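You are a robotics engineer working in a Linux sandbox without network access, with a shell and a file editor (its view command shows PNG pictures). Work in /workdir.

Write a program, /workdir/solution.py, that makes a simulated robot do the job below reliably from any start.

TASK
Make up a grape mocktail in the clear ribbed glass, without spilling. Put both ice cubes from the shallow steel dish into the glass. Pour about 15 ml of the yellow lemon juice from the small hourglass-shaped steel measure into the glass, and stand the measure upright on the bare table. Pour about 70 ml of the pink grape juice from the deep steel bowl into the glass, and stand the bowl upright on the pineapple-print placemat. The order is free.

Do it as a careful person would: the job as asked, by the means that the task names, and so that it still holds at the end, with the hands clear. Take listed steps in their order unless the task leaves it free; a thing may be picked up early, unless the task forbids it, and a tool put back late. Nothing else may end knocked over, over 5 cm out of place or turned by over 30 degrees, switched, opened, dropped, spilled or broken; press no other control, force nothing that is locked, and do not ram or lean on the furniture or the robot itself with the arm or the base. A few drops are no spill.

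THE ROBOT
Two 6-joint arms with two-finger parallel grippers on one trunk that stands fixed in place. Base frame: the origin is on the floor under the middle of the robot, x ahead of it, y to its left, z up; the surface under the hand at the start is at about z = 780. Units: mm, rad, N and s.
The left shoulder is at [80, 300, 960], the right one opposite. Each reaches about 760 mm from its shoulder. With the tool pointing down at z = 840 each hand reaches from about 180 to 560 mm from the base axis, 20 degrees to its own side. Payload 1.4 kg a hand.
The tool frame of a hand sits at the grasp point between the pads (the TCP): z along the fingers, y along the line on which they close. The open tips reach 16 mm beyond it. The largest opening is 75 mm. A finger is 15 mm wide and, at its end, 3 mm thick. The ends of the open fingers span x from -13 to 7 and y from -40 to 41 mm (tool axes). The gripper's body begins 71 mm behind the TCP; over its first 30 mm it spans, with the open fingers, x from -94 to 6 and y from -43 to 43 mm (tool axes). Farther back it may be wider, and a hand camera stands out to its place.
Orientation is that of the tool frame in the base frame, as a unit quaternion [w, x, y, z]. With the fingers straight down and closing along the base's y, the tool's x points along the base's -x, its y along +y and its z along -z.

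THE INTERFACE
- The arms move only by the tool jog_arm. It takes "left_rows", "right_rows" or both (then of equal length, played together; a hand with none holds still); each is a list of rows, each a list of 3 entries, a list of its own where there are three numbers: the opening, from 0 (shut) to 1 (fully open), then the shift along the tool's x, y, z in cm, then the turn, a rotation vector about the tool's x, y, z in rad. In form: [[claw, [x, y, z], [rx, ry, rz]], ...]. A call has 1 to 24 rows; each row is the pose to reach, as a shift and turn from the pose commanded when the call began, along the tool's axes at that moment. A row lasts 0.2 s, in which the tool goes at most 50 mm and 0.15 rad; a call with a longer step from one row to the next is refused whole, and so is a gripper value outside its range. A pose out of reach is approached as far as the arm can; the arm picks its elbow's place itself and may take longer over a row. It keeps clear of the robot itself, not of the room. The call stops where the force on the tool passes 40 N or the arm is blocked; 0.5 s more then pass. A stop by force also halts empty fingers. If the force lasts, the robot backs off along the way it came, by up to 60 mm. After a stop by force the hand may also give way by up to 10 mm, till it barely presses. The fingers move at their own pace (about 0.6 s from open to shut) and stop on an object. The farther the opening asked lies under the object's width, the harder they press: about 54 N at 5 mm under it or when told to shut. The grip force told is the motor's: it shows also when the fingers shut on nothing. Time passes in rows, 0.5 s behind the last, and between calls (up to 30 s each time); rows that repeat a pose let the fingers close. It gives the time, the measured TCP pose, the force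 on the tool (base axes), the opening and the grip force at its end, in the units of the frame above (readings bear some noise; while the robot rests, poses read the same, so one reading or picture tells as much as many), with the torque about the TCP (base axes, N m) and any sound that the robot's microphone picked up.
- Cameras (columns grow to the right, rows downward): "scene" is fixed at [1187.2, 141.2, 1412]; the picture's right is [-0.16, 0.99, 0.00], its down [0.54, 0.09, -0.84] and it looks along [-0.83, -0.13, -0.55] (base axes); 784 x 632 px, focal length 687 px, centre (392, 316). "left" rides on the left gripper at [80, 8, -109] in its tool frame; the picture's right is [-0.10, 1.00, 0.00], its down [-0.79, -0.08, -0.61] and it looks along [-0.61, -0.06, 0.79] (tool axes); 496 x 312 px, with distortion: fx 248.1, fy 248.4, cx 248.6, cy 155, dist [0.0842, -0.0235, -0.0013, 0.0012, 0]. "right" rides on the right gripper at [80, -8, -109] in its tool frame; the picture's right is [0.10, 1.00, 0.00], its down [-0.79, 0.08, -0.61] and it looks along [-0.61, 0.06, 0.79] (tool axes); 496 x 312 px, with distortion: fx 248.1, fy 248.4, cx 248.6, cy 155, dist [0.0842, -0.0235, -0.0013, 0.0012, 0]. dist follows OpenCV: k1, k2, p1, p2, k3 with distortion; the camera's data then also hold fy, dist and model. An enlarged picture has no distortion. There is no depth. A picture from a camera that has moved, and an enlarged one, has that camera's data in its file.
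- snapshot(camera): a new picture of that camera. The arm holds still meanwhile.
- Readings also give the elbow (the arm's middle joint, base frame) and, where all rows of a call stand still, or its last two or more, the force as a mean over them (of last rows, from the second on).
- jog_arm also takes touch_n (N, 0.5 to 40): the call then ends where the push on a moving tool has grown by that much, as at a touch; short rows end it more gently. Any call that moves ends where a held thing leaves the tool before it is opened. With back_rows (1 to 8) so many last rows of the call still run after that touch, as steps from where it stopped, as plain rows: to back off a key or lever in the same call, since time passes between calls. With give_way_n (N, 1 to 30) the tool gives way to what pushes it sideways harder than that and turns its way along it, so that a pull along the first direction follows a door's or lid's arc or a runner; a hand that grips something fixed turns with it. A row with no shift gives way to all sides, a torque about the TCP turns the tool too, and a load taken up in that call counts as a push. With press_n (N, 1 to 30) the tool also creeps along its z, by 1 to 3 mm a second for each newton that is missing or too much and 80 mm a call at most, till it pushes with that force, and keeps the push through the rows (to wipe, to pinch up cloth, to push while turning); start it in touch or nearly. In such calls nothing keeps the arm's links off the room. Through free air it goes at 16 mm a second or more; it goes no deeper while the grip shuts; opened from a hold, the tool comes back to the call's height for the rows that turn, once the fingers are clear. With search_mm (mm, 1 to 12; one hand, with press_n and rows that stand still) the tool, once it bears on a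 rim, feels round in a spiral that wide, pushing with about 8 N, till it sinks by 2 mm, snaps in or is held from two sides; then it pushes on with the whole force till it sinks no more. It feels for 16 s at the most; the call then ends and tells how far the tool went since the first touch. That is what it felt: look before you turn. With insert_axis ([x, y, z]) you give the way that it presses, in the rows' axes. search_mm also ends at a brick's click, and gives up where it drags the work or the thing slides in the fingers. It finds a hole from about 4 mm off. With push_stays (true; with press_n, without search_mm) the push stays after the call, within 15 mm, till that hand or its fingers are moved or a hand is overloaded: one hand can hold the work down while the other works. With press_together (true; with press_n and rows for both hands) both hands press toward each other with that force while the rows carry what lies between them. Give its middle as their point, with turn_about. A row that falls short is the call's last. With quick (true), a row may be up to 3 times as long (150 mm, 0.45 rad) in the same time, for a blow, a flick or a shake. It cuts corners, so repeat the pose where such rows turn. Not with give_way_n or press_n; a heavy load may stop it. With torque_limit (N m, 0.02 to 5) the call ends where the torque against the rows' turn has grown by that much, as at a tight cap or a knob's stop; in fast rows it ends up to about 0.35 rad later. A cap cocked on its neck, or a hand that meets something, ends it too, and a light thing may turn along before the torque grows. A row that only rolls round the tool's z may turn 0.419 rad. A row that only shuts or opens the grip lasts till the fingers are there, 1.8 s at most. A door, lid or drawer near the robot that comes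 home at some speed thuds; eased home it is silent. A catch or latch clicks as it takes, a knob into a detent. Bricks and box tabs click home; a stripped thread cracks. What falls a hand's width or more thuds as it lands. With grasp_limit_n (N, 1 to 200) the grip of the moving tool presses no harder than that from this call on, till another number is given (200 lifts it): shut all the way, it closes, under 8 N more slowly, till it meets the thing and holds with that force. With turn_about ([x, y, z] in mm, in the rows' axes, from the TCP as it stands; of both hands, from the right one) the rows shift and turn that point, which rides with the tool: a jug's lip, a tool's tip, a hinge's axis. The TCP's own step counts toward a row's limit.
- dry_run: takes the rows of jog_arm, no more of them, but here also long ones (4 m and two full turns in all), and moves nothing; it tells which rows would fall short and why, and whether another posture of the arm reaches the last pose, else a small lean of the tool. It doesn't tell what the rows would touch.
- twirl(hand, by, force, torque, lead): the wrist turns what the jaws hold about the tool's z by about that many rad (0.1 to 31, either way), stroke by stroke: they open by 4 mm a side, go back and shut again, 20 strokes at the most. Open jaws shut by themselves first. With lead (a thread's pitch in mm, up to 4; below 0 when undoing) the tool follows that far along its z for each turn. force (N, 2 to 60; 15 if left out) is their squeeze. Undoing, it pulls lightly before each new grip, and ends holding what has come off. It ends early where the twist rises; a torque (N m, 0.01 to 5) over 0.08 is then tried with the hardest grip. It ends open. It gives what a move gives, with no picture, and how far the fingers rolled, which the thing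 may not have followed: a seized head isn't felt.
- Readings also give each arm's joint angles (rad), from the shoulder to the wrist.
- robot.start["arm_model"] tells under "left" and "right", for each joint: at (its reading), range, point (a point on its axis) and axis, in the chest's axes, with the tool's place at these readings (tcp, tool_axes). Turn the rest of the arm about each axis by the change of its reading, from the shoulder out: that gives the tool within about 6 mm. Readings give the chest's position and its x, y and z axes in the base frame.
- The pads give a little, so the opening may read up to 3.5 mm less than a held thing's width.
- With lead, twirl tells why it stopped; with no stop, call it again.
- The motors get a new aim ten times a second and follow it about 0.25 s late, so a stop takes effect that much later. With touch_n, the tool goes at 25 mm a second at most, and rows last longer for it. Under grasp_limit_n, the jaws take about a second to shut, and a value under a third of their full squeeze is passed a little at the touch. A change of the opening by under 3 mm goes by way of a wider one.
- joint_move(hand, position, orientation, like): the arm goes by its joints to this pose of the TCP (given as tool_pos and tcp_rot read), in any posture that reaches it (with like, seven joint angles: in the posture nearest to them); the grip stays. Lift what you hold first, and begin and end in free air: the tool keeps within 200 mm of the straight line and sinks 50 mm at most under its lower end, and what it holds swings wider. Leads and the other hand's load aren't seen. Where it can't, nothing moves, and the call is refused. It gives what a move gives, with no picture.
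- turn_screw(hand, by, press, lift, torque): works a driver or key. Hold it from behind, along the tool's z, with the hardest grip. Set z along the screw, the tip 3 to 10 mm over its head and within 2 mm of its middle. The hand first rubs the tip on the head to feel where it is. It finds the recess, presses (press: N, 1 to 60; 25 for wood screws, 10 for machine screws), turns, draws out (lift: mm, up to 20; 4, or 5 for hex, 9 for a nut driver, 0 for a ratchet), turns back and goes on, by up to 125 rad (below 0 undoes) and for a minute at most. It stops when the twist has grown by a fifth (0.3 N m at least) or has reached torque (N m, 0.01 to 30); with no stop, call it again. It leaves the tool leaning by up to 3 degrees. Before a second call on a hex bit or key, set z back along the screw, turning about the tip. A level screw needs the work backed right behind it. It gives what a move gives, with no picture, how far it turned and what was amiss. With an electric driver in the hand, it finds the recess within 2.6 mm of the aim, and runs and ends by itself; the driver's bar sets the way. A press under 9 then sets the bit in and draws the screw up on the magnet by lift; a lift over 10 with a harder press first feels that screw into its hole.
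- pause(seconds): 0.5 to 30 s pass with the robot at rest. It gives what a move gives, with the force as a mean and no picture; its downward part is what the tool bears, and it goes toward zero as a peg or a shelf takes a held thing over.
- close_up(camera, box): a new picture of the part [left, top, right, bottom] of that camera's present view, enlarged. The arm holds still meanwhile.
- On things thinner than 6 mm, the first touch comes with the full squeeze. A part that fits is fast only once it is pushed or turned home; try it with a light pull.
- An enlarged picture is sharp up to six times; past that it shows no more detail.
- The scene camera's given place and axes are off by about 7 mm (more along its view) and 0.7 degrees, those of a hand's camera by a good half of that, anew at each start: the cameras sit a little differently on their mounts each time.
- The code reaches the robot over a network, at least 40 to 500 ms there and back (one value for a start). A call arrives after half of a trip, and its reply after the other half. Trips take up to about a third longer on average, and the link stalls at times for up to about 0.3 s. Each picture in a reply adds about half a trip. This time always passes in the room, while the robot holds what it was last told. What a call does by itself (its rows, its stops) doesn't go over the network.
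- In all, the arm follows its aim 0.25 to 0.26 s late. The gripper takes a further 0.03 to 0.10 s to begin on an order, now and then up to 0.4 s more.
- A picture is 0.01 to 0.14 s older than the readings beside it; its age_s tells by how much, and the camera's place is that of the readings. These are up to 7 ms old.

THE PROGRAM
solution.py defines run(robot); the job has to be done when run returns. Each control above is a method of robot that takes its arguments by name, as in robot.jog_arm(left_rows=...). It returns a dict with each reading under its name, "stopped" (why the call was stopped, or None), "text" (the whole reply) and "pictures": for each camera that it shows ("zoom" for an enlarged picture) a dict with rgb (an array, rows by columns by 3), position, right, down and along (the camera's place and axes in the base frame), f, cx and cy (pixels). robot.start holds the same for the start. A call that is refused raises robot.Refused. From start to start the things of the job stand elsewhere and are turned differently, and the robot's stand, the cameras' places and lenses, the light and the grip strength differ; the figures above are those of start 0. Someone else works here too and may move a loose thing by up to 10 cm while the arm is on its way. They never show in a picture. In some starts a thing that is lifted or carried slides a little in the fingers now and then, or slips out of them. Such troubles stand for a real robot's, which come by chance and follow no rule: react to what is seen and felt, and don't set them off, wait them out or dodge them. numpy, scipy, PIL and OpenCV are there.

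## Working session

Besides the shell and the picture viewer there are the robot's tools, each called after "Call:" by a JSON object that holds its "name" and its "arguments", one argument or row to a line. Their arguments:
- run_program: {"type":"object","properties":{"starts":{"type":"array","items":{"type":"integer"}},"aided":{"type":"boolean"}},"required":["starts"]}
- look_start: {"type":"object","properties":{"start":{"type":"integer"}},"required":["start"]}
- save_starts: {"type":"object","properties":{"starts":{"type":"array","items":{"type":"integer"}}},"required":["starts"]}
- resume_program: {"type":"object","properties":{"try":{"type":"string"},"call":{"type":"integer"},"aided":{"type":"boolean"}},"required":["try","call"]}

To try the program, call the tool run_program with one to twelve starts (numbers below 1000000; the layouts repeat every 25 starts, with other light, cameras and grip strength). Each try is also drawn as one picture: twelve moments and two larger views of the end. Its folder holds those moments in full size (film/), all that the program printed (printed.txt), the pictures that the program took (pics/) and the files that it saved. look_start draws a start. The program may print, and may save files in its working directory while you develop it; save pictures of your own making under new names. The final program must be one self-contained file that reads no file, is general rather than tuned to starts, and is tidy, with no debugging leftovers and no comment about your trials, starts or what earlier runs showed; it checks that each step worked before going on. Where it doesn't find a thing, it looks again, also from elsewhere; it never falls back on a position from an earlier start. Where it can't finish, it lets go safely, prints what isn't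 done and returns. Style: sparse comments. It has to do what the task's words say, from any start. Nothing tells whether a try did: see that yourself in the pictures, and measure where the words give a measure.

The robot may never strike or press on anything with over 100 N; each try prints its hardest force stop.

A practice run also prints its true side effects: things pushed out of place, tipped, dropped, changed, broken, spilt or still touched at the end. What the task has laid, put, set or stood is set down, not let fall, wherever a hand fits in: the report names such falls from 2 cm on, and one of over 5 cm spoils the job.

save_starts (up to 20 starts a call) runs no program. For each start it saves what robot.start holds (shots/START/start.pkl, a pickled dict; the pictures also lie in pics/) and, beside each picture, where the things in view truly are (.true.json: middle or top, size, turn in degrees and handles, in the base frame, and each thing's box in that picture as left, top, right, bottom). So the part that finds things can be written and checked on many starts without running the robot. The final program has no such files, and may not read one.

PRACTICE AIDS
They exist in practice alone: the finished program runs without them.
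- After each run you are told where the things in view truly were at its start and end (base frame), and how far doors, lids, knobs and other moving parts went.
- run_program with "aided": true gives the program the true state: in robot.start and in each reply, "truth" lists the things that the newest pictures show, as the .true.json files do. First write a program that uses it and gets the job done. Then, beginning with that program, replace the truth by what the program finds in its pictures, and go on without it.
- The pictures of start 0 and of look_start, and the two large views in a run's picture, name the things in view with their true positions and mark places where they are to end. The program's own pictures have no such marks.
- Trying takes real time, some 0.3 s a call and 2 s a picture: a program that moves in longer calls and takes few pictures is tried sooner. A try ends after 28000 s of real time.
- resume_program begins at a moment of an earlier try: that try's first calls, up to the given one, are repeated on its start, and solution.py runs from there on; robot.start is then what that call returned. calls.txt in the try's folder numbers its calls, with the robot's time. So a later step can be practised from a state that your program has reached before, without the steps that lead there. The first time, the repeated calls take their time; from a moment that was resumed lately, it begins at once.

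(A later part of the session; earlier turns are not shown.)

```bash
cd /workdir; cat src/00_base.py src/05_things.py src/10_kin.py src/20_view.py
```

```text
"""Grape mocktail: two ice cubes, then lemon juice, then grape juice go into the ribbed glass.

Lengths are in mm, angles in rad, volumes in ml. A pose is a 4x4 matrix in the table's frame,
which is the base frame as corrected by sighting the placemat with all three cameras.
"""
from contextlib import suppress
from functools import partial

import cv2
import numpy as np
from scipy.ndimage import maximum_filter
from scipy.optimize import least_squares
from scipy.spatial.transform import Rotation

DEG = np.pi / 180
X, Y, UP = np.eye(3)
TABLE = 780.0
MAT_TOP = TABLE + 1
MAT_HALF = np.array([180.0, 260.0])
CUBE, CUBE_HEIGHT, DISH_FLOOR = 24.0, 21.0, TABLE + 2


class Trouble(Exception):
    """A step cannot go on as planned."""


class Moved(Trouble):
    """Something is no longer where it was seen."""


# Geometry

def norm(v):
    return np.linalg.norm(v, axis=-1)


def unit(v):
    return v / norm(v)[..., None]


def heading(angle):
    return np.stack([np.cos(angle), np.sin(angle), np.zeros_like(angle)], -1)


def bearing(v):
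    return np.arctan2(v[..., 1], v[..., 0])


def wrap(angle, period=2 * np.pi):
    return (angle + period / 2) % period - period / 2


def around(n):
    return np.arange(n) * 2 * np.pi / n


def combinations(*axes):
    return [a.ravel() for a in np.meshgrid(*axes, indexing='ij')]


def joined(*groups):
    return [np.concatenate(arrays) for arrays in zip(*groups)]


def shift(v):
    v = np.asarray(v, float)
    T = np.tile(np.eye(4), v.shape[:-1] + (1, 1))
    T[..., :3, 3] = v
    return T


def turn(axis, angle=1.0):
    v = np.asarray(axis, float) * np.asarray(angle, float)[..., None]
    T = np.tile(np.eye(4), v.shape[:-1] + (1, 1))
    T[..., :3, :3] = Rotation.from_rotvec(v.reshape(-1, 3)).as_matrix().reshape(v.shape + (3,))
    return T


def turn_of(T):
    return Rotation.from_matrix(T[..., :3, :3].reshape(-1, 3, 3)).as_rotvec().reshape(T.shape[:-2] + (3,))


def origin(T):
    return T[..., :3, 3]


def inverse(T):
    return np.linalg.inv(T)


def place(T, points):
    return np.asarray(points, float) @ np.swapaxes(T[..., :3, :3], -1, -2) + (
        T[..., None, :3, 3] if np.ndim(points) > 1 else origin(T))


def level_turn(T):
    """The turn about the vertical that leaves only the lean of a pose."""
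    return np.arctan2(T[1, 0] - T[0, 1], T[0, 0] + T[1, 1])


def lean(T):
    return np.arccos(np.clip(T[..., 2, 2], -1, 1))


def between(a, b, n):
    return a + np.linspace(0, 1, n).reshape((n,) + (1,) * np.ndim(a)) * (b - a)


# The vessels

class Vessel:
    """A round vessel. Its frame sits in the middle of its rim; outline lists (depth under the rim, radius)."""

    wall, stands_on, flanks = np.inf, TABLE, 0.0

    def __init__(self):
        self.depths, self.radii = np.array(self.outline, float).T
        self.radius, self.height = self.radii[0], self.depths[-1]
        self.top = self.stands_on + self.height
        self.at = None

    def girth(self, depth):
        return np.interp(depth, self.depths, self.radii)

    def ring(self, n=72):
        return heading(around(n)) * (self.radius - self.bead) - self.bead * UP

    def rim(self, eye):
        """The rim's edges as seen by an eye in the vessel's frame: points, their directions and their weights."""
        ring = self.ring()
        along = np.cross(UP, unit(ring))
        bead = self.bead * unit(np.cross(along, eye - ring)) * np.sign(eye[2])
        shown = (((eye - ring) * ring).sum(1) > 0) | (unit(eye)[2] > .1)
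        return joined((ring + bead, along, .7 * shown), (ring - bead, along, .3 * shown))

    def contour(self, eye):
        """Like rim, with the flanks and the foot as well."""
        depth, side = combinations(np.linspace(.12, .96, 30) * self.height, [-1, 1])
        girth, slope = self.girth(depth), self.girth(depth + .5) - self.girth(depth - .5)
        cosine = (girth - slope * (eye[2] + depth)) / norm(eye[:2])
        out, foot = heading(bearing(eye) + side * np.arccos(cosine.clip(-1, 1))), heading(around(40))
        points, ways, shown = joined(
            (out * girth[:, None] - np.outer(depth, UP), out * slope[:, None] - UP, abs(cosine) < .8),
            (foot * self.radii[-1] - self.height * UP, np.cross(UP, foot), foot @ eye > 0))
        for gone in np.arange(3, 120, 3):
            p = points + gone * unit(eye - points)
            shown &= norm(p[:, :2]) >= np.interp(-p[:, 2], self.depths, self.radii + gone / 16 - 1, 0, 0)
        return joined(self.rim(eye), (points, ways, self.flanks * shown))

    def shore(self, depth, eye):
        """Like rim, for the edge of a juice that stands at a depth under the rim."""
        out = heading(around(90))
        points = out * (self.girth(depth) - .8) - depth * UP
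        in_mouth = points + (eye - points) * depth / (eye[2] + depth)
        return points, np.cross(UP, out), norm(in_mouth) < .9 * self.radius

    def skin(self):
        depth, angle = combinations(np.linspace(0, self.height, 6), around(20))
        return heading(angle) * self.girth(depth)[:, None] - depth[:, None] * UP

    def distance(self, points):
        d = points - self.at
        aside = norm(d[..., :2]) - self.girth(-d[..., 2])
        aside = np.maximum(aside, -aside - self.wall)
        return np.where((aside > 0) & (d[..., 2] > 0), np.hypot(aside, d[..., 2]), np.maximum(aside, d[..., 2]))


def slanted(slant):
    """Fingers down; a positive slant lowers the camera's side."""
    return turn(Y, np.pi - np.asarray(slant))


class Glass(Vessel):
    name, outline, bead, wall = 'glass', [(0, 34), (115, 29)], .9, 2.5


class Dish(Vessel):
    name, outline, bead, wall = 'ice dish', [(0, 78), (36, 71)], 1.3, 5.5


class Measure(Vessel):
    """Keeps 10 of its 25 ml at its last tilt. It has to be tipped briskly, or the juice creeps down its side."""

    name, outline, bead, flanks = 'measure', [(0, 21.5), (53, 8.6), (88, 19)], .4, 1.0
    opening, widths, hover = 64, (13, 31), 85
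    mass, juice, keeps, levels = .045, 25, 10, [(6, 19), (22, 33)]
    ready, last, slack, pace = 18 * DEG, 56.5 * DEG, 4 * DEG, (300, 1.3, 0)
    spins, insets = around(24), (np.array([0, 18, 40]) * DEG, [-8, 19, 32])

    def grips(self):
        """At the waist: the tool in the vessel's frame, the way out of that grip, and how awkward it is."""
        for slant in (-40, -33, -46):
            grip = shift(-(self.depths[1] - 1) * UP) @ slanted(slant * DEG) @ shift([1, 0, -3])
            yield grip, UP, abs(slant + 40) / 40

    def room_to_spare(self, on_mat):
        """How far a place lies inside the bare strip of table between the robot and the placemat."""
        return ([95, 400] - abs(on_mat[..., :2] + [MAT_HALF[0] + 115, 0])).min(-1)


class Bowl(Vessel):
    """Keeps 20 of its 90 ml at its last tilt."""

    name, outline, bead = 'bowl', [(0, 70), (3, 70), (10, 60.5), (20, 55.3), (35, 50.4), (62, 44.5)], 1.3
    stands_on = MAT_TOP
    opening, widths, hover = 30, (1.5, 13), 60
    mass, juice, keeps, levels = .16, 90, 20, [(46.5, 52), (55, 61)]
    ready, last, slack, pace = 30 * DEG, 55.8 * DEG, 1.5 * DEG, (60, .11, 1)
    spins, insets = np.arange(75, 286, 15) * DEG, (np.array([0, 30]) * DEG, [8, 25])

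    def grips(self):
        """On the wall, where the outer finger bridges from the rim's bead to the side."""
        for slant, depth in ((25, 22), (35, 22), (45, 22), (50, 19), (57, 17), (63, 15), (68, 14)):
            bridge = depth + min(7 / np.sin(slant * DEG), 13 / np.cos(slant * DEG))
            wall = shift([self.radius - 3, 0, -self.bead]) @ turn(Y, 19 * DEG + np.arctan(7.4 / bridge))
            for quarter in (-np.pi / 2, np.pi / 2):
                grip = wall @ shift(-depth * UP) @ turn(UP, quarter) @ slanted(slant * DEG)
                yield grip, wall[:3, 2], slant / 400 + (22 - depth) / 30

    def room_to_spare(self, on_mat):
        return (MAT_HALF - 50 - abs(on_mat[..., :2])).min(-1)


# The arms. Joints: yaw, shoulder, elbow, wrist pitch, wrist swing, roll.

SIDES = {'left': 1.0, 'right': -1.0}
UPPER, FORE, BEND, LINK, HAND, CRANK = 264.0, 252.3, 0.2403, 74.0, 166.4, 44.0
LOW = np.array([-2.58, -1.535, 0.42, -1.535, -1.50, -2.059])
HIGH = np.array([2.58, 2.059, 3.054, 1.535, 1.50, 2.059])
LINK_MASS = np.array([1.2, 0.85, 0.45, 0.35, 0.6])
STIFFNESS = np.array([80, 80, 80, 10, 10, 10])
WOBBLE = np.array([.06, .015, .03, .04, .04, .02]) * DEG


def root(side):
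    return np.array([60.0, 300.0 * SIDES[side], 960.0])


def chain(side, q):
    """Tool pose, and a point on each joint's axis with that axis, of an ideal arm."""
    out = heading(q[..., 0])
    across = np.cross(UP, out)

    def way(a):
        return np.sin(a)[..., None] * out + np.cos(a)[..., None] * UP

    pitch = q[..., 1] + q[..., 2] + q[..., 3]
    shoulder = root(side) + 20 * out
    elbow = shoulder + UPPER * way(q[..., 1])
    wrist = elbow + FORE * way(q[..., 1] + q[..., 2] - BEND)
    knuckle = wrist + LINK * way(pitch)
    T = (shift(knuckle) @ turn(UP, q[..., 0]) @ turn(Y, pitch) @ turn(X, q[..., 4]) @ turn(UP, q[..., 5])
         @ shift([CRANK, 0, HAND]))
    points = np.stack([shoulder - 20 * out, shoulder, elbow, wrist, knuckle, knuckle], -2)
    axes = np.stack([UP + 0 * out, across, across, across, way(pitch + np.pi / 2), T[..., :3, 2]], -2)
    return T, points, axes


def solve(side, T):
    """Joints of an ideal arm for tool poses; NaN where out of reach."""
    k = place(T, [-CRANK, 0, -HAND]) - root(side)
    yaw = bearing(k)
    M = turn(UP, -yaw) @ T
    pitch = np.arctan2(M[..., 0, 2], M[..., 2, 2]) % (2 * np.pi)
    r = norm(k[..., :2]) - 20 - LINK * np.sin(pitch)
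    z = k[..., 2] - LINK * np.cos(pitch)
    c = (r * r + z * z - UPPER ** 2 - FORE ** 2) / (2 * UPPER * FORE)
    bend = np.arccos(np.where(abs(c) <= 1, c, np.nan))
    lift = np.arctan2(r, z) - np.arctan2(FORE * np.sin(bend), UPPER + FORE * c)
    return np.stack([yaw, lift, bend + BEND, pitch - lift - bend - BEND,
                     -np.arcsin(np.clip(M[..., 1, 2], -1, 1)), np.arctan2(M[..., 1, 0], M[..., 1, 1])], -1)


def leeway(q):
    return np.nan_to_num(np.minimum(q - LOW, HIGH - q).min(-1), nan=-9.0)


def weight_torque(points, axes, where, mass):
    return (np.cross(where[..., None, :] - points, -0.00981 * mass * UP) * axes).sum(-1)


def own_torque(side, q):
    T, P, axes = chain(side, q)
    middles = [(P[..., i, :] + P[..., i + 1, :]) / 2 for i in (1, 2, 3, 4)] + [P[..., 4, :] + 60 * T[..., :3, 2]]
    return sum(weight_torque(P, axes, c, m) * (np.arange(6) <= i + 1)
               for i, (c, m) in enumerate(zip(middles, LINK_MASS)))


def flex(weight, rub=0.0):
    """How far the joints give and shift in their gears under the torques of weight and friction (N m)."""
    return .06 * (weight + rub) / STIFFNESS + .184 * DEG * np.tanh((weight + .24 * rub) / .086)


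def small_move(v):
    return shift(v[..., :3]) @ turn(v[..., 3:])


class Rig:
    """How the real arms and cameras differ from their readings, and where the placemat lies."""

    ARM = {'foot': [4.5, 3.5, 3.5, .12 * DEG, .4 * DEG, .1 * DEG],
           'zero': np.array([.8, .7, .6, 2.3, 1.8, 2.2]) * DEG,
           'mount': [3.5, 3, 5.5, .3 * DEG, .3 * DEG, .3 * DEG]}
    SHARED = {'scene': [6, 6, 10, .5 * DEG, .5 * DEG, .5 * DEG],
              'mat': [50, 50, 0, 0, 0, 5 * DEG],
              'trunk': [.5 * DEG, 1.5 * DEG, .6 * DEG]}

    def __init__(self):
        spreads = dict(self.SHARED, **{s + k: v for s in SIDES for k, v in self.ARM.items()})
        ends = np.cumsum([len(v) for v in spreads.values()])
        self.part = {k: slice(e - len(v), e) for (k, v), e in zip(spreads.items(), ends)}
        self.spread = np.concatenate(list(spreads.values()))
        self.x = np.zeros(len(self.spread))
        self.mat_guess = np.eye(4)

    def __getitem__(self, name):
        return self.x[self.part[name]] * self.spread[self.part[name]]

    def mat(self):
        return self.mat_guess @ small_move(self['mat'])

    def stand(self, side):
        foot = root(side) - 110 * UP
        middle = foot * [1, 0, 1]
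        return (shift(middle) @ turn(self['trunk']) @ shift(foot - middle) @ small_move(self[side + 'foot'])
                @ shift(-foot))

    def error(self, side, q):
        return self[side + 'zero'] + flex(own_torque(side, np.nan_to_num(q)))

    def tool(self, side, q):
        return self.stand(side) @ chain(side, q + self.error(side, q))[0]

    def joints(self, side, T):
        q = solve(side, inverse(self.stand(side)) @ T)
        return q - self.error(side, q - self.error(side, q))

    def adjust(self, misses, rounds=3):
        """Robust Gauss-Newton on the misses (in standard deviations), held by the prior spreads."""
        for _ in range(rounds):
            r, columns = misses(), []
            for i in range(len(self.x)):
                self.x[i] += 1e-3
                columns.append((misses() - r) * 1e3 if self.spread[i] else 0 * r)
                self.x[i] -= 1e-3
            J = np.array(columns)
            weighted = J / np.maximum(abs(r) / max(.7, np.percentile(abs(r), 93)), 1) ** 2
            self.x -= np.linalg.solve(weighted @ J.T + np.eye(len(self.x)), weighted @ r + self.x)


# Pictures

FAR = 1e4


class View:
    """A picture, placed in the table's frame by the rig."""

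    def __init__(self, picture, rig, camera, reading=None, q=None):
        self.rig, self.camera, self.q = rig, camera, q
        self.rgb = np.asarray(picture['rgb'], np.float32)
        self.size = np.array(self.rgb.shape[1::-1])
        self.focal = np.array([picture['f'], picture.get('fy', picture['f'])])
        self.centre = np.array([picture['cx'], picture['cy']]) - .5
        self.dist = np.asarray(picture.get('dist', np.zeros(5)), float)
        self.read = shift(picture['position'])
        u, _, v = np.linalg.svd(np.column_stack([picture[k] for k in ('right', 'down', 'along')]))
        self.read[:3, :3] = u @ v
        self.free = np.full(self.size[::-1], FAR, np.float32)
        self.edge_maps = {}
        if q is not None:
            self.read = inverse(chain(camera, reading)[0]) @ self.read

    def pose(self, wobble=0.0):
        if self.q is None:
            return self.read @ small_move(self.rig['scene'])
        return self.rig.tool(self.camera, self.q + wobble) @ self.read @ small_move(self.rig[self.camera + 'mount'])

    def project(self, points, pose=None):
        p = place(inverse(self.pose() if pose is None else pose), points)
        x, y = np.moveaxis(p[..., :2] / np.maximum(p[..., 2:], 1e-3), -1, 0).clip(-9, 9)
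        k1, k2, p1, p2 = self.dist[:4]
        r = np.minimum(x * x + y * y, 2)
        grow = 1 + k1 * r + k2 * r * r
        return self.centre + self.focal * np.stack([x * grow + 2 * p1 * x * y + p2 * (r + 2 * x * x),
                                                    y * grow + 2 * p2 * x * y + p1 * (r + 2 * y * y)], -1)

    def rays(self, pixels):
        flat = ((np.asarray(pixels, float) - self.centre) / self.focal).reshape(-1, 1, 2)
        xy = cv2.undistortPoints(flat, np.eye(3), self.dist).reshape(np.shape(pixels))
        return np.concatenate([xy, np.ones_like(xy[..., :1])], -1)

    def on_level(self, rays, z):
        T = self.pose()
        d = rays @ T[:3, :3].T
        return origin(T) + d * ((z - T[2, 3]) / np.minimum(d[..., 2:], -1e-3))

    def cover(self, bodies):
        """Notes how far each pixel sees before it meets one of some convex bodies, each given as points."""
        pose = self.pose()
        ahead = (points[(points - origin(pose)) @ pose[:3, 2] > 15] for points in bodies)
        self.free[:] = FAR
        for distance, points in sorted(((norm(p.mean(0) - origin(pose)), p) for p in ahead if len(p) > 2),
                                       key=lambda body: -body[0]):
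            cv2.fillConvexPoly(self.free, cv2.convexHull(np.int32(self.project(points, pose))), distance)
        self.free = cv2.erode(self.free, np.ones((5, 5), np.uint8))
        return self

    def shows(self, pixels, border=2, distance=FAR):
        at = np.int32(np.clip(pixels, 0, self.size - 1))
        inside = ((pixels > border) & (pixels < self.size - 1 - border)).all(-1)
        return inside & (self.free[at[..., 1], at[..., 0]] >= distance)

    def sees(self, points):
        return self.shows(self.project(points), distance=norm(points - origin(self.pose())) + 5)

    def frame(self, points, most=4.5):
        """A box for an enlarged picture of the points."""
        pixels = self.project(points).clip(0, self.size)
        low, high = pixels.min(0), pixels.max(0)
        extent = self.size * np.clip(((high - low) / self.size).max(), 1 / most, 1)
        corner = np.clip((low + high - extent) / 2, 0, self.size - extent)
        return [int(v) for v in (*corner, *(corner + extent))]

    def colours(self, pixels):
        return sample(self.rgb, pixels)

    def edges(self, width):
        """Edge strength against the local contrast, as a vector at twice the edge's angle, smeared to a width."""
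        level = max(round(2 * np.log2(width)), -1)
        if not self.edge_maps:
            gy, gx = np.gradient(np.sqrt(blur(self.rgb, .8) + 10), axis=(0, 1))
            xx, yy, xy = (gx * gx).sum(-1), (gy * gy).sum(-1), (gx * gy).sum(-1)
            usual = .5 * (xx + yy) + blur(xx + yy, 3) + 4 * np.median(xx + yy) + 1e-3
            self.edge_maps[-1] = np.float32(np.dstack([xx - yy, 2 * xy]) / usual[..., None])
        if level not in self.edge_maps:
            self.edge_maps[level] = blur(self.edge_maps[-1], 2 ** (level / 2)) * (1 + 2 ** level) ** .4
        return self.edge_maps[level]

    def flatten(self, grid):
        pixels = self.project(grid)
        return self.colours(pixels), self.shows(pixels)


def sample(image, pixels):
    rows = np.float32(pixels).reshape(-1, *np.shape(pixels)[-2:])
    values = [cv2.remap(image, part, None, cv2.INTER_LINEAR, borderMode=cv2.BORDER_REPLICATE)
              for part in np.array_split(rows, len(rows) // 30000 + 1)]
    return np.concatenate(values).reshape(np.shape(pixels)[:-1] + image.shape[2:])


def level_grid(middle, half, step):
    nx, ny = (np.ones(2) * half / step).astype(int)
    x, y = np.meshgrid(np.arange(-nx, nx + 1) * step, np.arange(-ny, ny + 1) * step)
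    return np.dstack([x, y, 0 * x]) + middle


def blur(image, sigma):
    return cv2.GaussianBlur(np.float32(image), (0, 0), sigma)


def find_mat(view):
    """Pose of the bright rectangle with teal leaves; its x points away from the robot."""
    step, middle = 5.0, np.array([600.0, 0.0, MAT_TOP])
    image, seen = view.flatten(level_grid(middle, 1000, step))
    r, g, b = np.moveaxis(image, -1, 0)
    teal = seen & (g > 1.25 * r + 12) & (g > .9 * b) & (b > r + 10)
    if teal.sum() < 40:
        return None
    white = np.percentile(g[seen & (blur(teal, 4) > .05)], 75)
    bright = np.float32(np.where(teal, 1, np.clip((g / white - .55) * 5, -1, 1)) * seen)
    inner = tuple(int(v) + 1 for v in 2 * MAT_HALF / step)
    centre, best = (len(g) - 1) / 2, (0, None)
    for yaw in np.arange(-90, 90, 1.5):
        M = cv2.getRotationMatrix2D((centre, centre), yaw, 1)
        light, leaves = (cv2.warpAffine(np.float32(a), M, g.shape) for a in (bright, teal))

        def total(a, grow):
            return cv2.boxFilter(a, -1, (inner[0] + grow, inner[1] + grow), normalize=False)

        score = 7 * total(light, 0) - 3 * total(light, 10) - 3 * total(light, -10) + 10 * total(leaves, 0)
        row, col = np.unravel_index(score.argmax(), score.shape)
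        if score[row, col] > best[0]:
            best = score[row, col], shift(middle) @ turn(UP, yaw * DEG) @ shift(
                [(col - centre) * step, (row - centre) * step, 0])
    T = best[1]
    return T if T is None or T[:2, 0] @ T[:2, 3] > 0 else T @ turn(UP, np.pi)


def sight_mat_edges(view, reach):
    """Misses of the placemat's edges as seen, as a function of the rig."""
    rig, rays, normals = view.rig, [], []
    for normal in (X, Y, -X, -Y):
        along = np.cross(UP, normal)
        line = normal * (abs(normal[:2]) @ MAT_HALF) + between(-along, along, 30) * (abs(along[:2]) @ MAT_HALF - 12)
        pixels = view.project(place(rig.mat(), line[:, None] + between(-normal, normal, 61) * reach))
        green = view.colours(pixels)[..., 1]
        inside, outside = green[:, :8].mean(1), green[:, -8:].mean(1)
        level = (green - outside[:, None]) / np.maximum(inside - outside, 1)[:, None]
        for i in np.flatnonzero(view.shows(pixels).all(1) & (inside > outside + 60)):
            k = max(np.argmax(level[i] < .62), 1)
            rays.append(view.rays(pixels[i, k - 1:k + 1].mean(0)))
            normals.append(normal[:2])
    rays, normals = np.reshape(rays, (-1, 3)), np.reshape(normals, (-1, 2))

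    def misses():
        on_mat = place(inverse(rig.mat()), view.on_level(rays, MAT_TOP))[:, :2]
        return ((on_mat * normals).sum(1) - abs(normals) @ MAT_HALF) / (reach / 6)
    return misses


def print_pattern(image):
    smooth = blur(image, 1)
    tone = np.log(smooth + 25)
    pattern = np.dstack([tone[..., 0] - tone[..., 2], tone[..., 1] - tone[..., 0], smooth[..., 1] / 300])
    return pattern - blur(pattern, 7)


def peak(score):
    """Sub-pixel place (x, y) of a well-rounded maximum inside the array, else None."""
    i, j = np.unravel_index(score.argmax(), score.shape)
    s = score[i - 1:i + 2, j - 1:j + 2]
    if s.shape != (3, 3):
        return None
    mixed = (s[2, 2] + s[0, 0] - s[2, 0] - s[0, 2]) / 4
    curve = -np.array([[s[1, 2] + s[1, 0] - 2 * s[1, 1], mixed], [mixed, s[2, 1] + s[0, 1] - 2 * s[1, 1]]])
    weak, strong = np.linalg.eigvalsh(curve)
    if weak <= .12 * strong:
        return None
    return np.array([j, i]) + np.linalg.solve(curve, [(s[1, 2] - s[1, 0]) / 2, (s[2, 1] - s[0, 1]) / 2])


def match_print(view, scene, pose, scale, half, reach, least):
    """Pairs of pixels, in a hand's view and in the scene view, that show the same spot of the placemat."""
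    pixels = np.dstack(np.meshgrid(*[(np.arange(n // scale) + .5) * scale - .5 for n in view.size]))
    rays = view.rays(pixels) @ pose[:3, :3].T
    spots = origin(pose) + rays * (MAT_TOP - pose[2, 3]) / np.minimum(rays[..., 2:], -1e-3)
    in_scene = scene.project(spots)
    usable = (view.shows(pixels) & scene.shows(in_scene) & (rays[..., 2] < -.35)
              & (abs(place(inverse(view.rig.mat()), spots)[..., :2]) < MAT_HALF + 45).all(-1))
    usable = cv2.erode(np.uint8(usable), np.ones((2 * half + 1,) * 2, np.uint8), borderValue=0)
    expected = print_pattern(scene.colours(in_scene))
    actual = cv2.copyMakeBorder(print_pattern(view.colours(pixels)), *[reach] * 4, cv2.BORDER_REPLICATE)
    here, there, gap = [], [], 12 // scale
    for i, j in np.argwhere(usable[::gap, ::gap]) * gap:
        patch = expected[i - half:i + half + 1, j - half:j + half + 1]
        if patch.std() < .02:
            continue
        score = cv2.matchTemplate(actual[i - half:i + half + 2 * reach + 1, j - half:j + half + 2 * reach + 1],
                                  patch, cv2.TM_CCOEFF_NORMED)
        at = peak(score) if score.max() > least else None
        if at is not None:
            here.append(pixels[i, j] + (at - reach) * scale)
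            there.append(in_scene[i, j])
    return np.reshape(here, (-1, 2)), np.reshape(there, (-1, 2))


def sight_print(view, scene):
    """Misses between a hand's view and the scene view of the placemat's print; None if they don't match."""
    start = pose = view.pose()
    spread = np.array([12, 12, 12, 4 * DEG, 4 * DEG, 4 * DEG])
    x = np.zeros(6)
    for scale, half, reach, least in ((2, 11, 24, .55), (2, 9, 5, .65), (1, 12, 4, .75)):
        here, there = match_print(view, scene, pose, scale, half, reach, least)
        if len(here) < 10:
            return None
        rays = scene.rays(there)
        spots = scene.on_level(rays, MAT_TOP)

        def off(x):
            return np.r_[(view.project(spots, start @ small_move(x * spread)) - here).ravel(), x * scale / 2]

        for width in (reach * scale / 3, reach * scale / 10):
            x = least_squares(off, x, loss='cauchy', f_scale=width, max_nfev=25).x
        pose = start @ small_move(x * spread)
    good = norm(view.project(spots, pose) - here) < .8
    if good.sum() < 20 or good.mean() < .6:
        return None
    here, rays, weight = here[good], rays[good], min(np.sqrt(120 / good.sum()), 2)
    return sighting(view, lambda: scene.on_level(rays, MAT_TOP), here, weight)


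def sighting(view, spots, pixels, weight):
    """Misses of spots in a hand's view, less what the joints' wobble explains, as a function of the rig."""
    moved = view.project(spots(), view.pose(np.diag(WOBBLE))) - view.project(spots())
    _, sizes, ways = np.linalg.svd(moved.reshape(6, -1) * weight, full_matrices=False)

    def misses():
        off = (view.project(spots()) - pixels).ravel() * weight
        return off - (ways @ off * (1 - 1 / np.hypot(1, sizes))) @ ways
    return misses
```

```bash
cd /workdir; cat src/30_find.py src/40_plan.py src/50_arm.py
```

```text
# Finding things by their edges

def doubled(normals):
    """Unit normals as vectors at twice their angle, for which an edge's sign doesn't matter."""
    return np.stack([normals[..., 0] ** 2 - normals[..., 1] ** 2, 2 * normals[..., 0] * normals[..., 1]], -1)


def outline_spots(views, outlines, middle, half, step, count, allowed):
    """The places on a level where the edges best fit one of the outlines (points, normals), and which one."""
    grid = level_grid(middle, half, step)
    field, cover = 0, 0
    for view in views:
        pixels = view.project(grid)
        edges = sample(view.edges(.5 * step * view.focal[0] / norm(middle - origin(view.pose()))), pixels)
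        normals = heading(bearing(edges) / 2)[..., :2]
        normals = np.dstack([(np.gradient(pixels, axis=axis) * normals).sum(-1) for axis in (1, 0)])
        shown = view.shows(pixels)
        field, cover = field + doubled(unit(normals + 1e-9)) * (norm(edges) * shown)[..., None], cover + shown
    field = np.float32(field / np.sqrt(np.maximum(cover, 1))[..., None])
    scores = []
    for points, normals in outlines:
        reach = int(abs(points).max() / step) + 1
        kernel = np.zeros((2 * reach + 1, 2 * reach + 1, 2), np.float32)
        np.add.at(kernel, tuple(np.int32(np.round(points[:, 1::-1] / step) + reach).T), doubled(normals))
        scores.append(sum(cv2.filter2D(field[..., c], -1, kernel[..., c], borderType=cv2.BORDER_CONSTANT)
                          for c in (0, 1)))
    score = np.max(scores, 0) * allowed(grid)
    tops = np.argwhere((score == maximum_filter(score, reach + 1)) & (score > 0))
    tops = sorted(map(tuple, tops), key=lambda top: -score[top])[:count]
    return [(grid[top], np.argmax([s[top] for s in scores])) for top in tops]


def cube_contour(eye):
    """Like Vessel.rim, from the middle of an ice cube's top; its creases count less than its outline."""
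    first, a, b, along = combinations(np.arange(3), [-1, 1], [-1, 1], np.linspace(-.7, .7, 6))
    axes = np.eye(3)
    faces = a[:, None] * axes[(first + 1) % 3], b[:, None] * axes[(first + 2) % 3]
    points = (sum(faces) + along[:, None] * axes[first]) * (np.array([CUBE, CUBE, CUBE_HEIGHT]) / 2 - .6)
    points -= CUBE_HEIGHT / 2 * UP
    facing = sum(((eye - points) * face).sum(-1) > 0 for face in faces)
    return points, axes[first], np.take([0, 1, .3], facing) * norm(np.cross(unit(eye), axes[first]))


class Trace:
    """The edges that a view should show of a thing at or near a pose."""

    def __init__(self, view, contour, pose):
        self.view, self.camera, self.pose = view, view.pose(), pose
        eye = place(inverse(pose), origin(self.camera))
        self.points, ways, weights = contour(eye)
        self.weights = weights * view.sees(place(pose, self.points))
        self.normals = unit(np.cross(ways, self.points - eye)) @ pose[:3, :3].T
        here, onward = view.project(place(pose, [self.points, self.points + ways / 10]))
        self.across, self.scale = -doubled(unit(onward - here + 1e-9)), view.focal[0] / norm(eye)

    def strength(self, poses, width):
        pixels = self.view.project(place(poses, self.points), self.camera)
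        return (sample(self.view.edges(width * self.scale), pixels) * self.across).sum(-1)

    def support(self, width):
        return self.strength(self.pose, width) @ self.weights / max(self.weights.sum(), 14)


def climb(views, contour, poses, count, widths, crowd):
    """The parameters (each of spread 1) of the pose that fits best, by a search that narrows with the edges."""
    rng = np.random.default_rng(0)
    traces = [Trace(view, contour, poses(np.zeros(count))) for view in views]
    x = rng.normal(size=(4 * crowd, count)) * rng.uniform(.1, 1.3, (4 * crowd, 1))
    for width in widths:
        fit = sum(trace.strength(poses(x), width) @ trace.weights for trace in traces)
        best = x[np.argsort(.22 * (x * x).sum(1) - fit)[:crowd // 20]]
        a, b, c = best[rng.integers(0, len(best), (3, crowd))]
        x = np.vstack([best, a + (b - c) * rng.uniform(0, .8, (crowd, 1)) + rng.normal(size=a.shape) * width / 25])
    return best[0]


def fit_standing(view, vessel, spot):
    """The rim's middle near a spot, and how well the view bears it out."""
    def poses(x):
        return shift(spot + x @ [4 * X, 4 * Y])

    pose = poses(climb([view], vessel.rim, poses, 2, np.geomspace(.8, .2, 4), 200))
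    return origin(pose), Trace(view, vessel.rim, pose).support(.5)


def fit_slip(views, vessel, tool, grip):
    """The pose of a held vessel, which may have slid and swung between the fingers."""
    def poses(x):
        return tool @ small_move(x.clip(-3, 3) * [3.5, 2.5, 3.5, .03, .14, .03]) @ inverse(grip)

    return poses(climb(views, vessel.contour, poses, 6, np.geomspace(1.6, .3, 14), 1000))


def fit_finely(views, vessel, rough, side):
    """A held vessel's pose near a rough one; None if that is in doubt or rests on its own hand's view alone."""
    def poses(x):
        return rough @ shift(middle) @ small_move(x @ np.diag([1, 1, 1, .02, .02, 0])[:5]) @ shift(-middle)

    middle, traces = -vessel.height / 2 * UP, []
    for view in views:
        x = climb([view], vessel.contour, lambda x: poses(1.2 * x), 5, np.geomspace(.7, .1, 12), 400)
        trace = Trace(view, vessel.contour, poses(1.2 * x))
        if trace.support(.3) > .5:
            traces.append((trace, np.sqrt(trace.weights) * (trace.strength(trace.pose, .3) > .3)))
    if all(trace.view.camera == side for trace, _ in traces):
        return None

    # Each camera may be placed a little wrongly, but the shape in its picture holds all the same.
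    def misses(x):
        return np.concatenate([x[:5] / 4, x[5:] / 1.5] + [
            ((place(poses(x[:5]) - trace.pose, trace.points) + off) * trace.normals).sum(1) * weights / .5
            for off, (trace, weights) in zip(x[5:].reshape(-1, 3), traces)])

    fit = least_squares(misses, np.zeros(5 + 3 * len(traces)), loss='soft_l1')
    doubts = np.sqrt(np.diag(inverse(fit.jac.T @ fit.jac + 1e-6 * np.eye(len(fit.x)))))
    return poses(fit.x[:5]) if (doubts[:5] < [2.3, 2.3, 2.3, .7, .7]).all() else None


def shore_support(view, vessel, pose, depths):
    """How well the view shows the juice's edge somewhere between two depths under a vessel's rim."""
    return max(Trace(view, partial(vessel.shore, depth), pose).support(.4) for depth in np.arange(*depths, .5))


def rim_spots(views, vessel, middle, half, allowed, count=6):
    ring = vessel.ring(240)
    spots = outline_spots(views, [(ring, heading(bearing(ring)))], np.r_[middle[:2], vessel.top], half, 1.5, count,
                          allowed)
    return [spot for spot, _ in spots]


def holds_grapes(view, at):
    """Whether the inside of a dish is speckled and purple rather than smooth and grey."""
    image, seen = view.flatten(level_grid(np.r_[at[:2], TABLE + 18], 39, 1.5))
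    tone = np.log(blur(image.mean(-1), 1) + 10)
    green = 2 * image[..., 1] / (image[..., 0] + image[..., 2] + 1)
    return seen.any() and np.median(abs(tone - blur(tone, 5))[seen]) - .08 > np.median(green[seen]) - .97


def find_cubes(view, middle, half, allowed, count=8):
    """Likely cubes whose tops are level with the middle, the likeliest first, as (support, pose)."""
    yaws = np.arange(9) * 10 * DEG
    side, along = combinations(around(4), np.linspace(-9, 9, 19))
    squares = [((CUBE / 2 - .6) * heading(side + yaw) + along[:, None] * heading(side + yaw + np.pi / 2),
                heading(side + yaw)) for yaw in yaws]
    found = []
    for spot, k in outline_spots([view], squares, middle, half, 1.0, count, allowed):
        def poses(x):
            return shift(spot + x[..., :2] @ [3 * X, 3 * Y]) @ turn(UP, yaws[k] + x[..., 2] * 8 * DEG)

        pose = poses(climb([view], cube_contour, poses, 3, np.geomspace(1.2, .4, 5), 120))
        found.append((Trace(view, cube_contour, pose).support(.6), pose))
    found.sort(key=lambda cube: -cube[0])
    return [cube for i, cube in enumerate(found)
            if all(norm(origin(cube[1]) - origin(better[1])) > CUBE - 3 for better in found[:i])]


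# Clearance

FINGER_Z = np.array([13, 5, -5, -17, -29, -41, -50, -58])
FINGER_BACK = np.array([-3, -9, -18, -29, -41, -55, -72, -94])
FINGER_THICK = np.array([3, 4.5, 6.5, 10, 14.5, 19.5, 24, 28])
FINGER_FRONT = 7.0
HIGH_ENOUGH = TABLE + 120
PLATFORM = np.array([[-80, -447, 700], [162, 447, 853]])


def hand_parts(opening):
    """Points on the two fingers and on the gripper's body, in the tool's frame."""
    fingers = [[(x, side * (opening / 2 + y), z) for z, back, thick in zip(FINGER_Z, FINGER_BACK, FINGER_THICK)
                for x, y in ((FINGER_FRONT, 0), (FINGER_FRONT, thick), (back, 0), (back, thick), (back / 2, thick))]
               for side in (-1, 1)]
    body = [(x, y, z) for z, half in ((-71, max(43, opening / 2 + 28)), (-95, 43))
            for x in np.linspace(-94, 8, 5) for y in np.linspace(-half, half, 5) if z > -80 or abs(y) == half]
    return [np.array(part, float) for part in (*fingers, body)]


def arm_balls(rig, side, q):
    """Balls that cover an arm: the first 9 its inner part, the last 7 its hand (the last 2 the gripper)."""
    T, P, axes = chain(side, q + rig.error(side, q))
    base, shoulder, elbow, wrist, knuckle = (P[..., i, :] for i in range(5))
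    balls = [(base - 80 * UP, 45), (shoulder - 10 * UP, 52)]
    balls += [(shoulder + t * (elbow - shoulder), 40) for t in (.2, .4, .6, .8)] + [(elbow, 62)]
    balls += [(elbow + t * (wrist - elbow), 42) for t in (.25, .45, .65, .85)] + [(wrist, 46)]
    balls += [(knuckle - d * axes[..., 4, :], 39) for d in (0, 35, 65)]
    balls += [(place(T, p), r) for p, r in (([-44, 0, -122], 36), ([-82, 0, -102], 20), ([20, 0, -129], 12),
                                            ([50, 0, -129], 12), ([86, 0, -127], 21), ([-44, 0, -72], 62),
                                            ([-8, 0, -14], 32))]
    return place(rig.stand(side), np.stack([p for p, _ in balls], -2)), np.array([r for _, r in balls], float)


def ball_gap(a, ra, b, rb):
    return (norm(a[..., :, None, :] - b[..., None, :, :]) - ra[:, None] - rb).min((-1, -2))


class Room:
    """What an arm has to stay clear of: its opening and load are given, and balls that cover the other arm."""

    def __init__(self, rig, side, vessels, other, opening, load, floor=TABLE):
        self.rig, self.side, self.other, self.floor = rig, side, other, floor
        self.vessels = [v for v in vessels if v.at is not None]
        self.points = np.vstack([*hand_parts(opening), np.reshape(load, (-1, 3))])
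        self.load = np.reshape(load, (-1, 3))[::3]

    def distance(self, p):
        beyond = np.maximum(PLATFORM[0] - p, p - PLATFORM[1])
        on_mat = place(inverse(self.rig.mat()), p)
        gaps = [p[..., 2] - self.floor, norm(beyond.clip(0)), norm(p[..., :2] - [-55, 0]) - 45,
                # Beside and behind the placemat stand other people's things.
                np.maximum(MAT_HALF[0] + 45 - on_mat[..., 0], on_mat[..., 2] - 480),
                np.maximum(np.maximum(MAT_HALF[1] + 110 - abs(on_mat[..., 1]), -MAT_HALF[0] - on_mat[..., 0]),
                           on_mat[..., 2] - 60)]
        return np.min(gaps + [v.distance(p) for v in self.vessels], 0)

    def gap(self, q):
        flat = np.reshape(q, (-1, 6))
        gaps = np.full(len(flat), -999.0)
        valid = np.flatnonzero(leeway(flat) > 0)
        for part in np.array_split(valid, len(valid) // 1000 + 1) if len(valid) else ():
            T = self.rig.tool(self.side, flat[part])
            balls, radii = arm_balls(self.rig, self.side, flat[part])
            found = [self.distance(place(T, self.points)).min(-1),
                     (self.distance(balls[:, 6:-2]) - radii[6:-2]).min(-1),
                     ball_gap(balls[:, :9], radii[:9], balls[:, -7:], radii[-7:])]
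            if len(self.load):
                load = place(T, self.load), np.full(len(self.load), 8.0)
                found.append(ball_gap(balls[:, :12], radii[:12], *load))
                balls, radii = np.concatenate([balls, load[0]], 1), np.r_[radii, load[1]]
            gaps[part] = np.min(found + [ball_gap(balls[:, 6:], radii[6:], *self.other) - 15], 0)
        return gaps.reshape(np.shape(q)[:-1])


# Planning

def densify(knots, step):
    parts = [between(a, b, int(np.max(abs(b - a) / step)) + 2)[1:] for a, b in zip(knots, knots[1:])]
    return np.vstack([knots[0]] + parts)


def route(room, a, b, joints=lambda s: s, step=.03, scatter=.45, wanted=30.0):
    """Joints along a clear way from state a to b; it may be as tight as its ends only near them."""
    rng = np.random.default_rng(0)
    ends = room.gap(joints(np.array([a, b])))
    spare = min(.05, leeway(joints(np.array([a, b]))).min() - .01)
    ways = [[a, b]]
    for size in np.linspace(.15, 1.6, 240):
        along = np.sort(rng.uniform(0, 1, rng.integers(1, 3)))
        aside = rng.normal(size=len(a)) + .5 * rng.normal(size=(len(along), len(a)))
        ways.append([a, *(a + along[:, None] * (b - a) + aside * scatter * size), b])
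    best = (-np.inf, None)
    for knots in ways:
        q = joints(densify(knots, step))
        if leeway(q).min() < spare or abs(np.diff(q, axis=0)).max() > .3:
            continue
        gone = np.r_[0, np.cumsum(abs(np.diff(q, axis=0)).max(1))] * 60
        need = np.minimum(np.minimum(ends[0] + gone, ends[1] + gone[-1] - gone) - 3, wanted)
        gap = room.gap(q)
        if (gap >= need).all():
            return q
        if (gap >= np.minimum(need, 10)).all() and (gap - need).min() > best[0]:
            best = (gap - need).min(), q
    return best[1]


def upright_route(room, start, end, grip):
    """Like route, for a hand whose vessel has to stay upright."""
    knuckle, base = place(grip, [-CRANK, 0, -HAND]), root(room.side)

    def state(q):
        V = room.rig.tool(room.side, q) @ inverse(grip)
        k = place(V, knuckle) - base
        spin = level_turn(V)
        return np.r_[bearing(k), norm(k[:2]), k[2], spin - bearing(k), turn_of(turn(UP, -spin) @ V)]

    def joints(s):
        V = (shift(base + heading(s[:, 0]) * s[:, 1:2] + s[:, 2:3] * UP) @ turn(UP, s[:, 0] + s[:, 3])
             @ turn(s[:, 4:]) @ shift(-knuckle))
        return room.rig.joints(room.side, V @ grip)

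    a, b = state(start), state(end)
    short = wrap(b[3] - a[3])
    for spin in (short, short - np.copysign(2 * np.pi, short)):
        b[3] = a[3] + spin
        q = route(room, a, b, joints, np.array([.025, 10, 10, .04, .03, .03, .03]),
                  np.array([.2, 60, 70, .3, 0, 0, 0]), 22.0)
        if q is not None:
            return q
    return None


def way_up(room, q):
    """Joints along a lift that takes the hand and its load above the vessels, as far as the arm can do that."""
    T = room.rig.tool(room.side, q)
    height = HIGH_ENOUGH + 20 - place(T, room.points)[:, 2].min()
    best = q[None]
    for pull in (0, .3, -.3, .8) * int(height > 5):
        path = room.rig.joints(room.side, shift(between(0 * UP, height * (UP - pull * heading(q[0])), 16)) @ T)
        good = (leeway(path) > min(.06, leeway(q) - .01)) & (room.gap(path) > min(room.gap(q) - 3, 8))
        best = max(best, path[np.cumprod(good) > 0], key=len)
    return best


def merit(room, q, enough=15.0, least=4.0):
    """How comfortable each row of postures is, from 0 to about 1; negative where it won't do."""
    spare = leeway(q).min(-1)
    score = np.full(spare.shape, -1.0)
    valid = spare > .06
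    if valid.any():
        gap = room.gap(q[valid]).min(-1)
        score[valid] = np.where(gap > least, np.minimum(np.minimum(gap / enough, np.sqrt(spare[valid] / .4)), 1)
                                + .1 * np.minimum(spare[valid], .8) + np.minimum(gap, 40) / 400, -1)
    return score


def travel(a, b):
    return np.nan_to_num(abs(a - b).max(-1))


def ranking(merits, costs):
    order = np.argsort(costs - merits)
    return order[merits[order] > 0]


def viewpoints(room, lens, targets, lowest=38 * DEG, count=4000):
    """Clear postures whose camera has a target in the free part of its picture, and the camera's poses."""
    rng = np.random.default_rng(0)

    def some(low, high):
        return rng.uniform(low, high, count)

    target = targets[rng.integers(0, len(targets), count)]
    cameras = (shift(target) @ turn(UP, some(0, 2 * np.pi)) @ turn(Y, np.pi / 2 + some(lowest, 87 * DEG))
               @ shift(np.outer(some(240, 440), -UP)) @ turn(UP, some(0, 2 * np.pi))
               @ turn(X, some(-23 * DEG, -17 * DEG)) @ turn(Y, some(-25 * DEG, 25 * DEG)))
    q = room.rig.joints(room.side, cameras @ inverse(lens.read))
    good = leeway(q) > .12
    good[good] = room.gap(q[good]) > 35
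    q, cameras, target = q[good], cameras[good], target[good]
    sight = np.swapaxes(between(target, origin(cameras), 12), 0, 1), np.linspace(45, 0, 12)
    balls, radii = arm_balls(room.rig, room.side, q)
    good = np.minimum(ball_gap(*sight, balls[:, :12], radii[:12]), ball_gap(*sight, *room.other) + 45) > 0
    return q[good], cameras[good]


def pour_poses(vessel, glass, direction, spin, tilt, clear=8.0):
    """The vessel tilted toward a direction, its lip over the glass and its wall just clear of the rim."""
    inset = np.interp(tilt, *vessel.insets)
    depth = np.linspace(0, vessel.height, 180)
    wall = place(turn(Y, tilt), np.outer(vessel.girth(depth) - vessel.radius, X) - np.outer(depth, UP))
    outside = np.maximum(-wall[..., 0] - inset[..., None], 0)
    height = (np.sqrt(np.maximum(clear ** 2 - outside ** 2, 0)) - wall[..., 2] - 30 * (outside - clear).clip(0)).max(-1)
    lip = (inset - glass.radius)[..., None] * X + height[..., None] * UP
    return (shift(glass.at) @ turn(UP, direction) @ shift(lip) @ turn(Y, tilt) @ shift(-vessel.radius * X)
            @ turn(UP, spin))


def cube_grips(count=3000):
    """Tool poses in the frame of a cube (in the middle of its top), and how awkward each one is."""
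    rng = np.random.default_rng(0)
    x = rng.uniform(-1, 1, (count, 4)) * rng.uniform(0, 1, (count, 1)) ** .5
    slant = rng.uniform(0, 60 * DEG, count)
    grips = (turn(UP, rng.integers(0, 4, count) * np.pi / 2 + x[:, 0] * 18 * DEG) @ shift(-8 * UP)
             @ turn(X, x[:, 1] * 15 * DEG) @ shift(np.outer(x[:, 2], 5 * X) + np.outer(x[:, 3], 2 * Y))
             @ slanted(slant) @ shift([-2, 0, -8]))
    return grips, .12 * (x * x).sum(1) + .3 * (slant - 15 * DEG) ** 2


# Moving

FRICTION = np.array([.0045, .012, .008, .007, .007, .0055])
FREE, CARRY, CREEP = (190, .6, 1), (110, .4, 3), (55, .25, 2)


class Arm:
    """Plays joint paths as rows, leading each joint by its friction and by its droop under a load."""

    def __init__(self, robot, rig, side):
        self.robot, self.rig, self.side = robot, rig, side
        self.take(robot.start)
        self.aim, self.goal, self.claw = self.q, self.q, self.opening
        self.drift, self.trim = np.zeros((2, 6))
        self.carry()

    def carry(self, cargo=(), mass=0.0):
        self.cargo, self.mass = np.reshape(cargo, (-1, 3)), mass

    def take(self, reply):
        j, s = reply[self.side + '_joint angles'], SIDES[self.side]
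        self.q = np.array([-s * j[0], j[1], j[3], j[4], -s * (j[5] - np.pi / 2), -s * j[6]])
        self.opening = reply[self.side + '_opening']

    def actual(self):
        """The joints' readings, with what the load and friction add to their flex."""
        own, droop = own_torque(self.side, self.q), self.droop(self.q)
        return self.q + flex(own + STIFFNESS * droop, STIFFNESS * (self.q - self.aim - droop)) - flex(own)

    def tool(self):
        return self.rig.tool(self.side, self.actual())

    def droop(self, q):
        T, points, axes = chain(self.side, q)
        middle = self.cargo.sum(0) / max(len(self.cargo), 1)
        return weight_torque(points, axes, place(T, middle), self.mass) / STIFFNESS

    def send(self, aims, **options):
        aims = np.vstack([self.aim, np.clip(aims, LOW - [0, 0, .1, 0, .02, 0], HIGH)])
        T = chain(self.side, aims)[0]
        steps = inverse(T[:-1]) @ T[1:]
        longest = 3 if options.get('quick') else 1
        splits = (np.maximum(norm(origin(steps)) / 47, norm(turn_of(steps)) / .14) / longest).astype(int) + 2
        aims = np.vstack([between(a, b, n)[1:] for a, b, n in zip(aims, aims[1:], splits)])
        for first in range(0, len(aims), 24):
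            part = aims[first:first + 24]
            moves = inverse(chain(self.side, self.aim)[0]) @ chain(self.side, part)[0]
            rows = [[float(np.clip(self.claw / 75, 0, 1)), (origin(m) / 10).tolist(), turn_of(m).tolist()]
                    for m in moves]
            reply = self.robot.jog_arm(**{self.side + '_rows': rows}, **options)
            self.take(reply)
            self.aim = part[-1]
            if reply['stopped']:
                self.regain(reply[self.side + '_joint angles'])
                raise Trouble(f'the {self.side} arm was {reply["stopped"]}')

    def regain(self, like):
        """A stop leaves the commanded pose unknown; this commands the pose that the arm is in."""
        self.aim, self.goal, self.trim = self.q - self.droop(self.q), self.q, np.zeros(6)
        T = chain(self.side, self.aim)[0]
        with suppress(self.robot.Refused):
            self.take(self.robot.joint_move(hand=self.side, position=origin(T).tolist(), like=list(like),
                                            orientation=np.roll(Rotation.from_matrix(T[:3, :3]).as_quat(), 1).tolist()))

    def lead(self, goals):
        aims = []
        for goal, droop in zip(goals, self.droop(goals)):
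            self.drift = np.clip(self.drift + (goal - self.goal) / .002, -1, 1)
            self.trim = self.trim * np.exp(-abs(goal - self.goal).max() / .5)
            self.goal = goal
            aims.append(goal + FRICTION * self.drift - droop + self.trim)
        return np.array(aims)

    def follow(self, path, pace=FREE):
        path = np.vstack([self.goal, path])
        if leeway(path[1:]).min() < -.02:
            raise Trouble(f'a pose is out of reach of the {self.side} arm')
        T = chain(self.side, path)[0]
        steps = inverse(T[:-1]) @ T[1:]
        spans = np.max([norm(origin(steps)) / pace[0], norm(turn_of(steps)) / pace[1],
                        abs(np.diff(path, axis=0)).max(1) / max(1.5 * pace[1], .3)], 0)
        clock = np.r_[0, np.cumsum(spans + 1e-6)] / .2
        ramp = pace[2]
        calls = int(clock[-1] / (23 - ramp)) + 1
        count = max(int(clock[-1] / calls) + 1 + ramp, 2)
        rate = np.minimum(np.minimum(np.arange(count), np.arange(count)[::-1]), ramp) + 1.0
        for call in range(calls):
            times = (call + np.cumsum(rate) / rate.sum()) * clock[-1] / calls
            goals = np.column_stack([np.interp(times, clock, joint) for joint in path.T])
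            self.send(self.lead(goals), **({'quick': True} if pace[1] > .7 else {}))

    def line(self, T, pace=CREEP):
        start = self.rig.tool(self.side, self.goal)
        moves = between(np.zeros(6), np.r_[origin(inverse(start) @ T), turn_of(inverse(start) @ T)], 16)
        self.follow(self.rig.joints(self.side, start @ small_move(moves[1:])), pace)

    def settle(self, within=1.5):
        for _ in range(4):
            miss = inverse(self.tool()) @ self.rig.tool(self.side, self.goal)
            if norm(origin(miss)) < within and norm(turn_of(miss)) < within / 120:
                break
            error = self.goal - self.actual()
            wrong = abs(error) > [.001, .0015, .0015, .003, .003, .003]
            onward = wrong & (error * self.drift > .7 * abs(error))
            self.trim = np.clip(self.trim + np.where(onward, .9, .4) * error * wrong, -.06, .06)
            self.drift = np.where(wrong, np.sign(error), self.drift)
            self.send(self.lead(np.array([self.goal])))

    def grip(self, opening, **options):
        self.claw = opening
        self.send([self.aim] * 2, **options)
```

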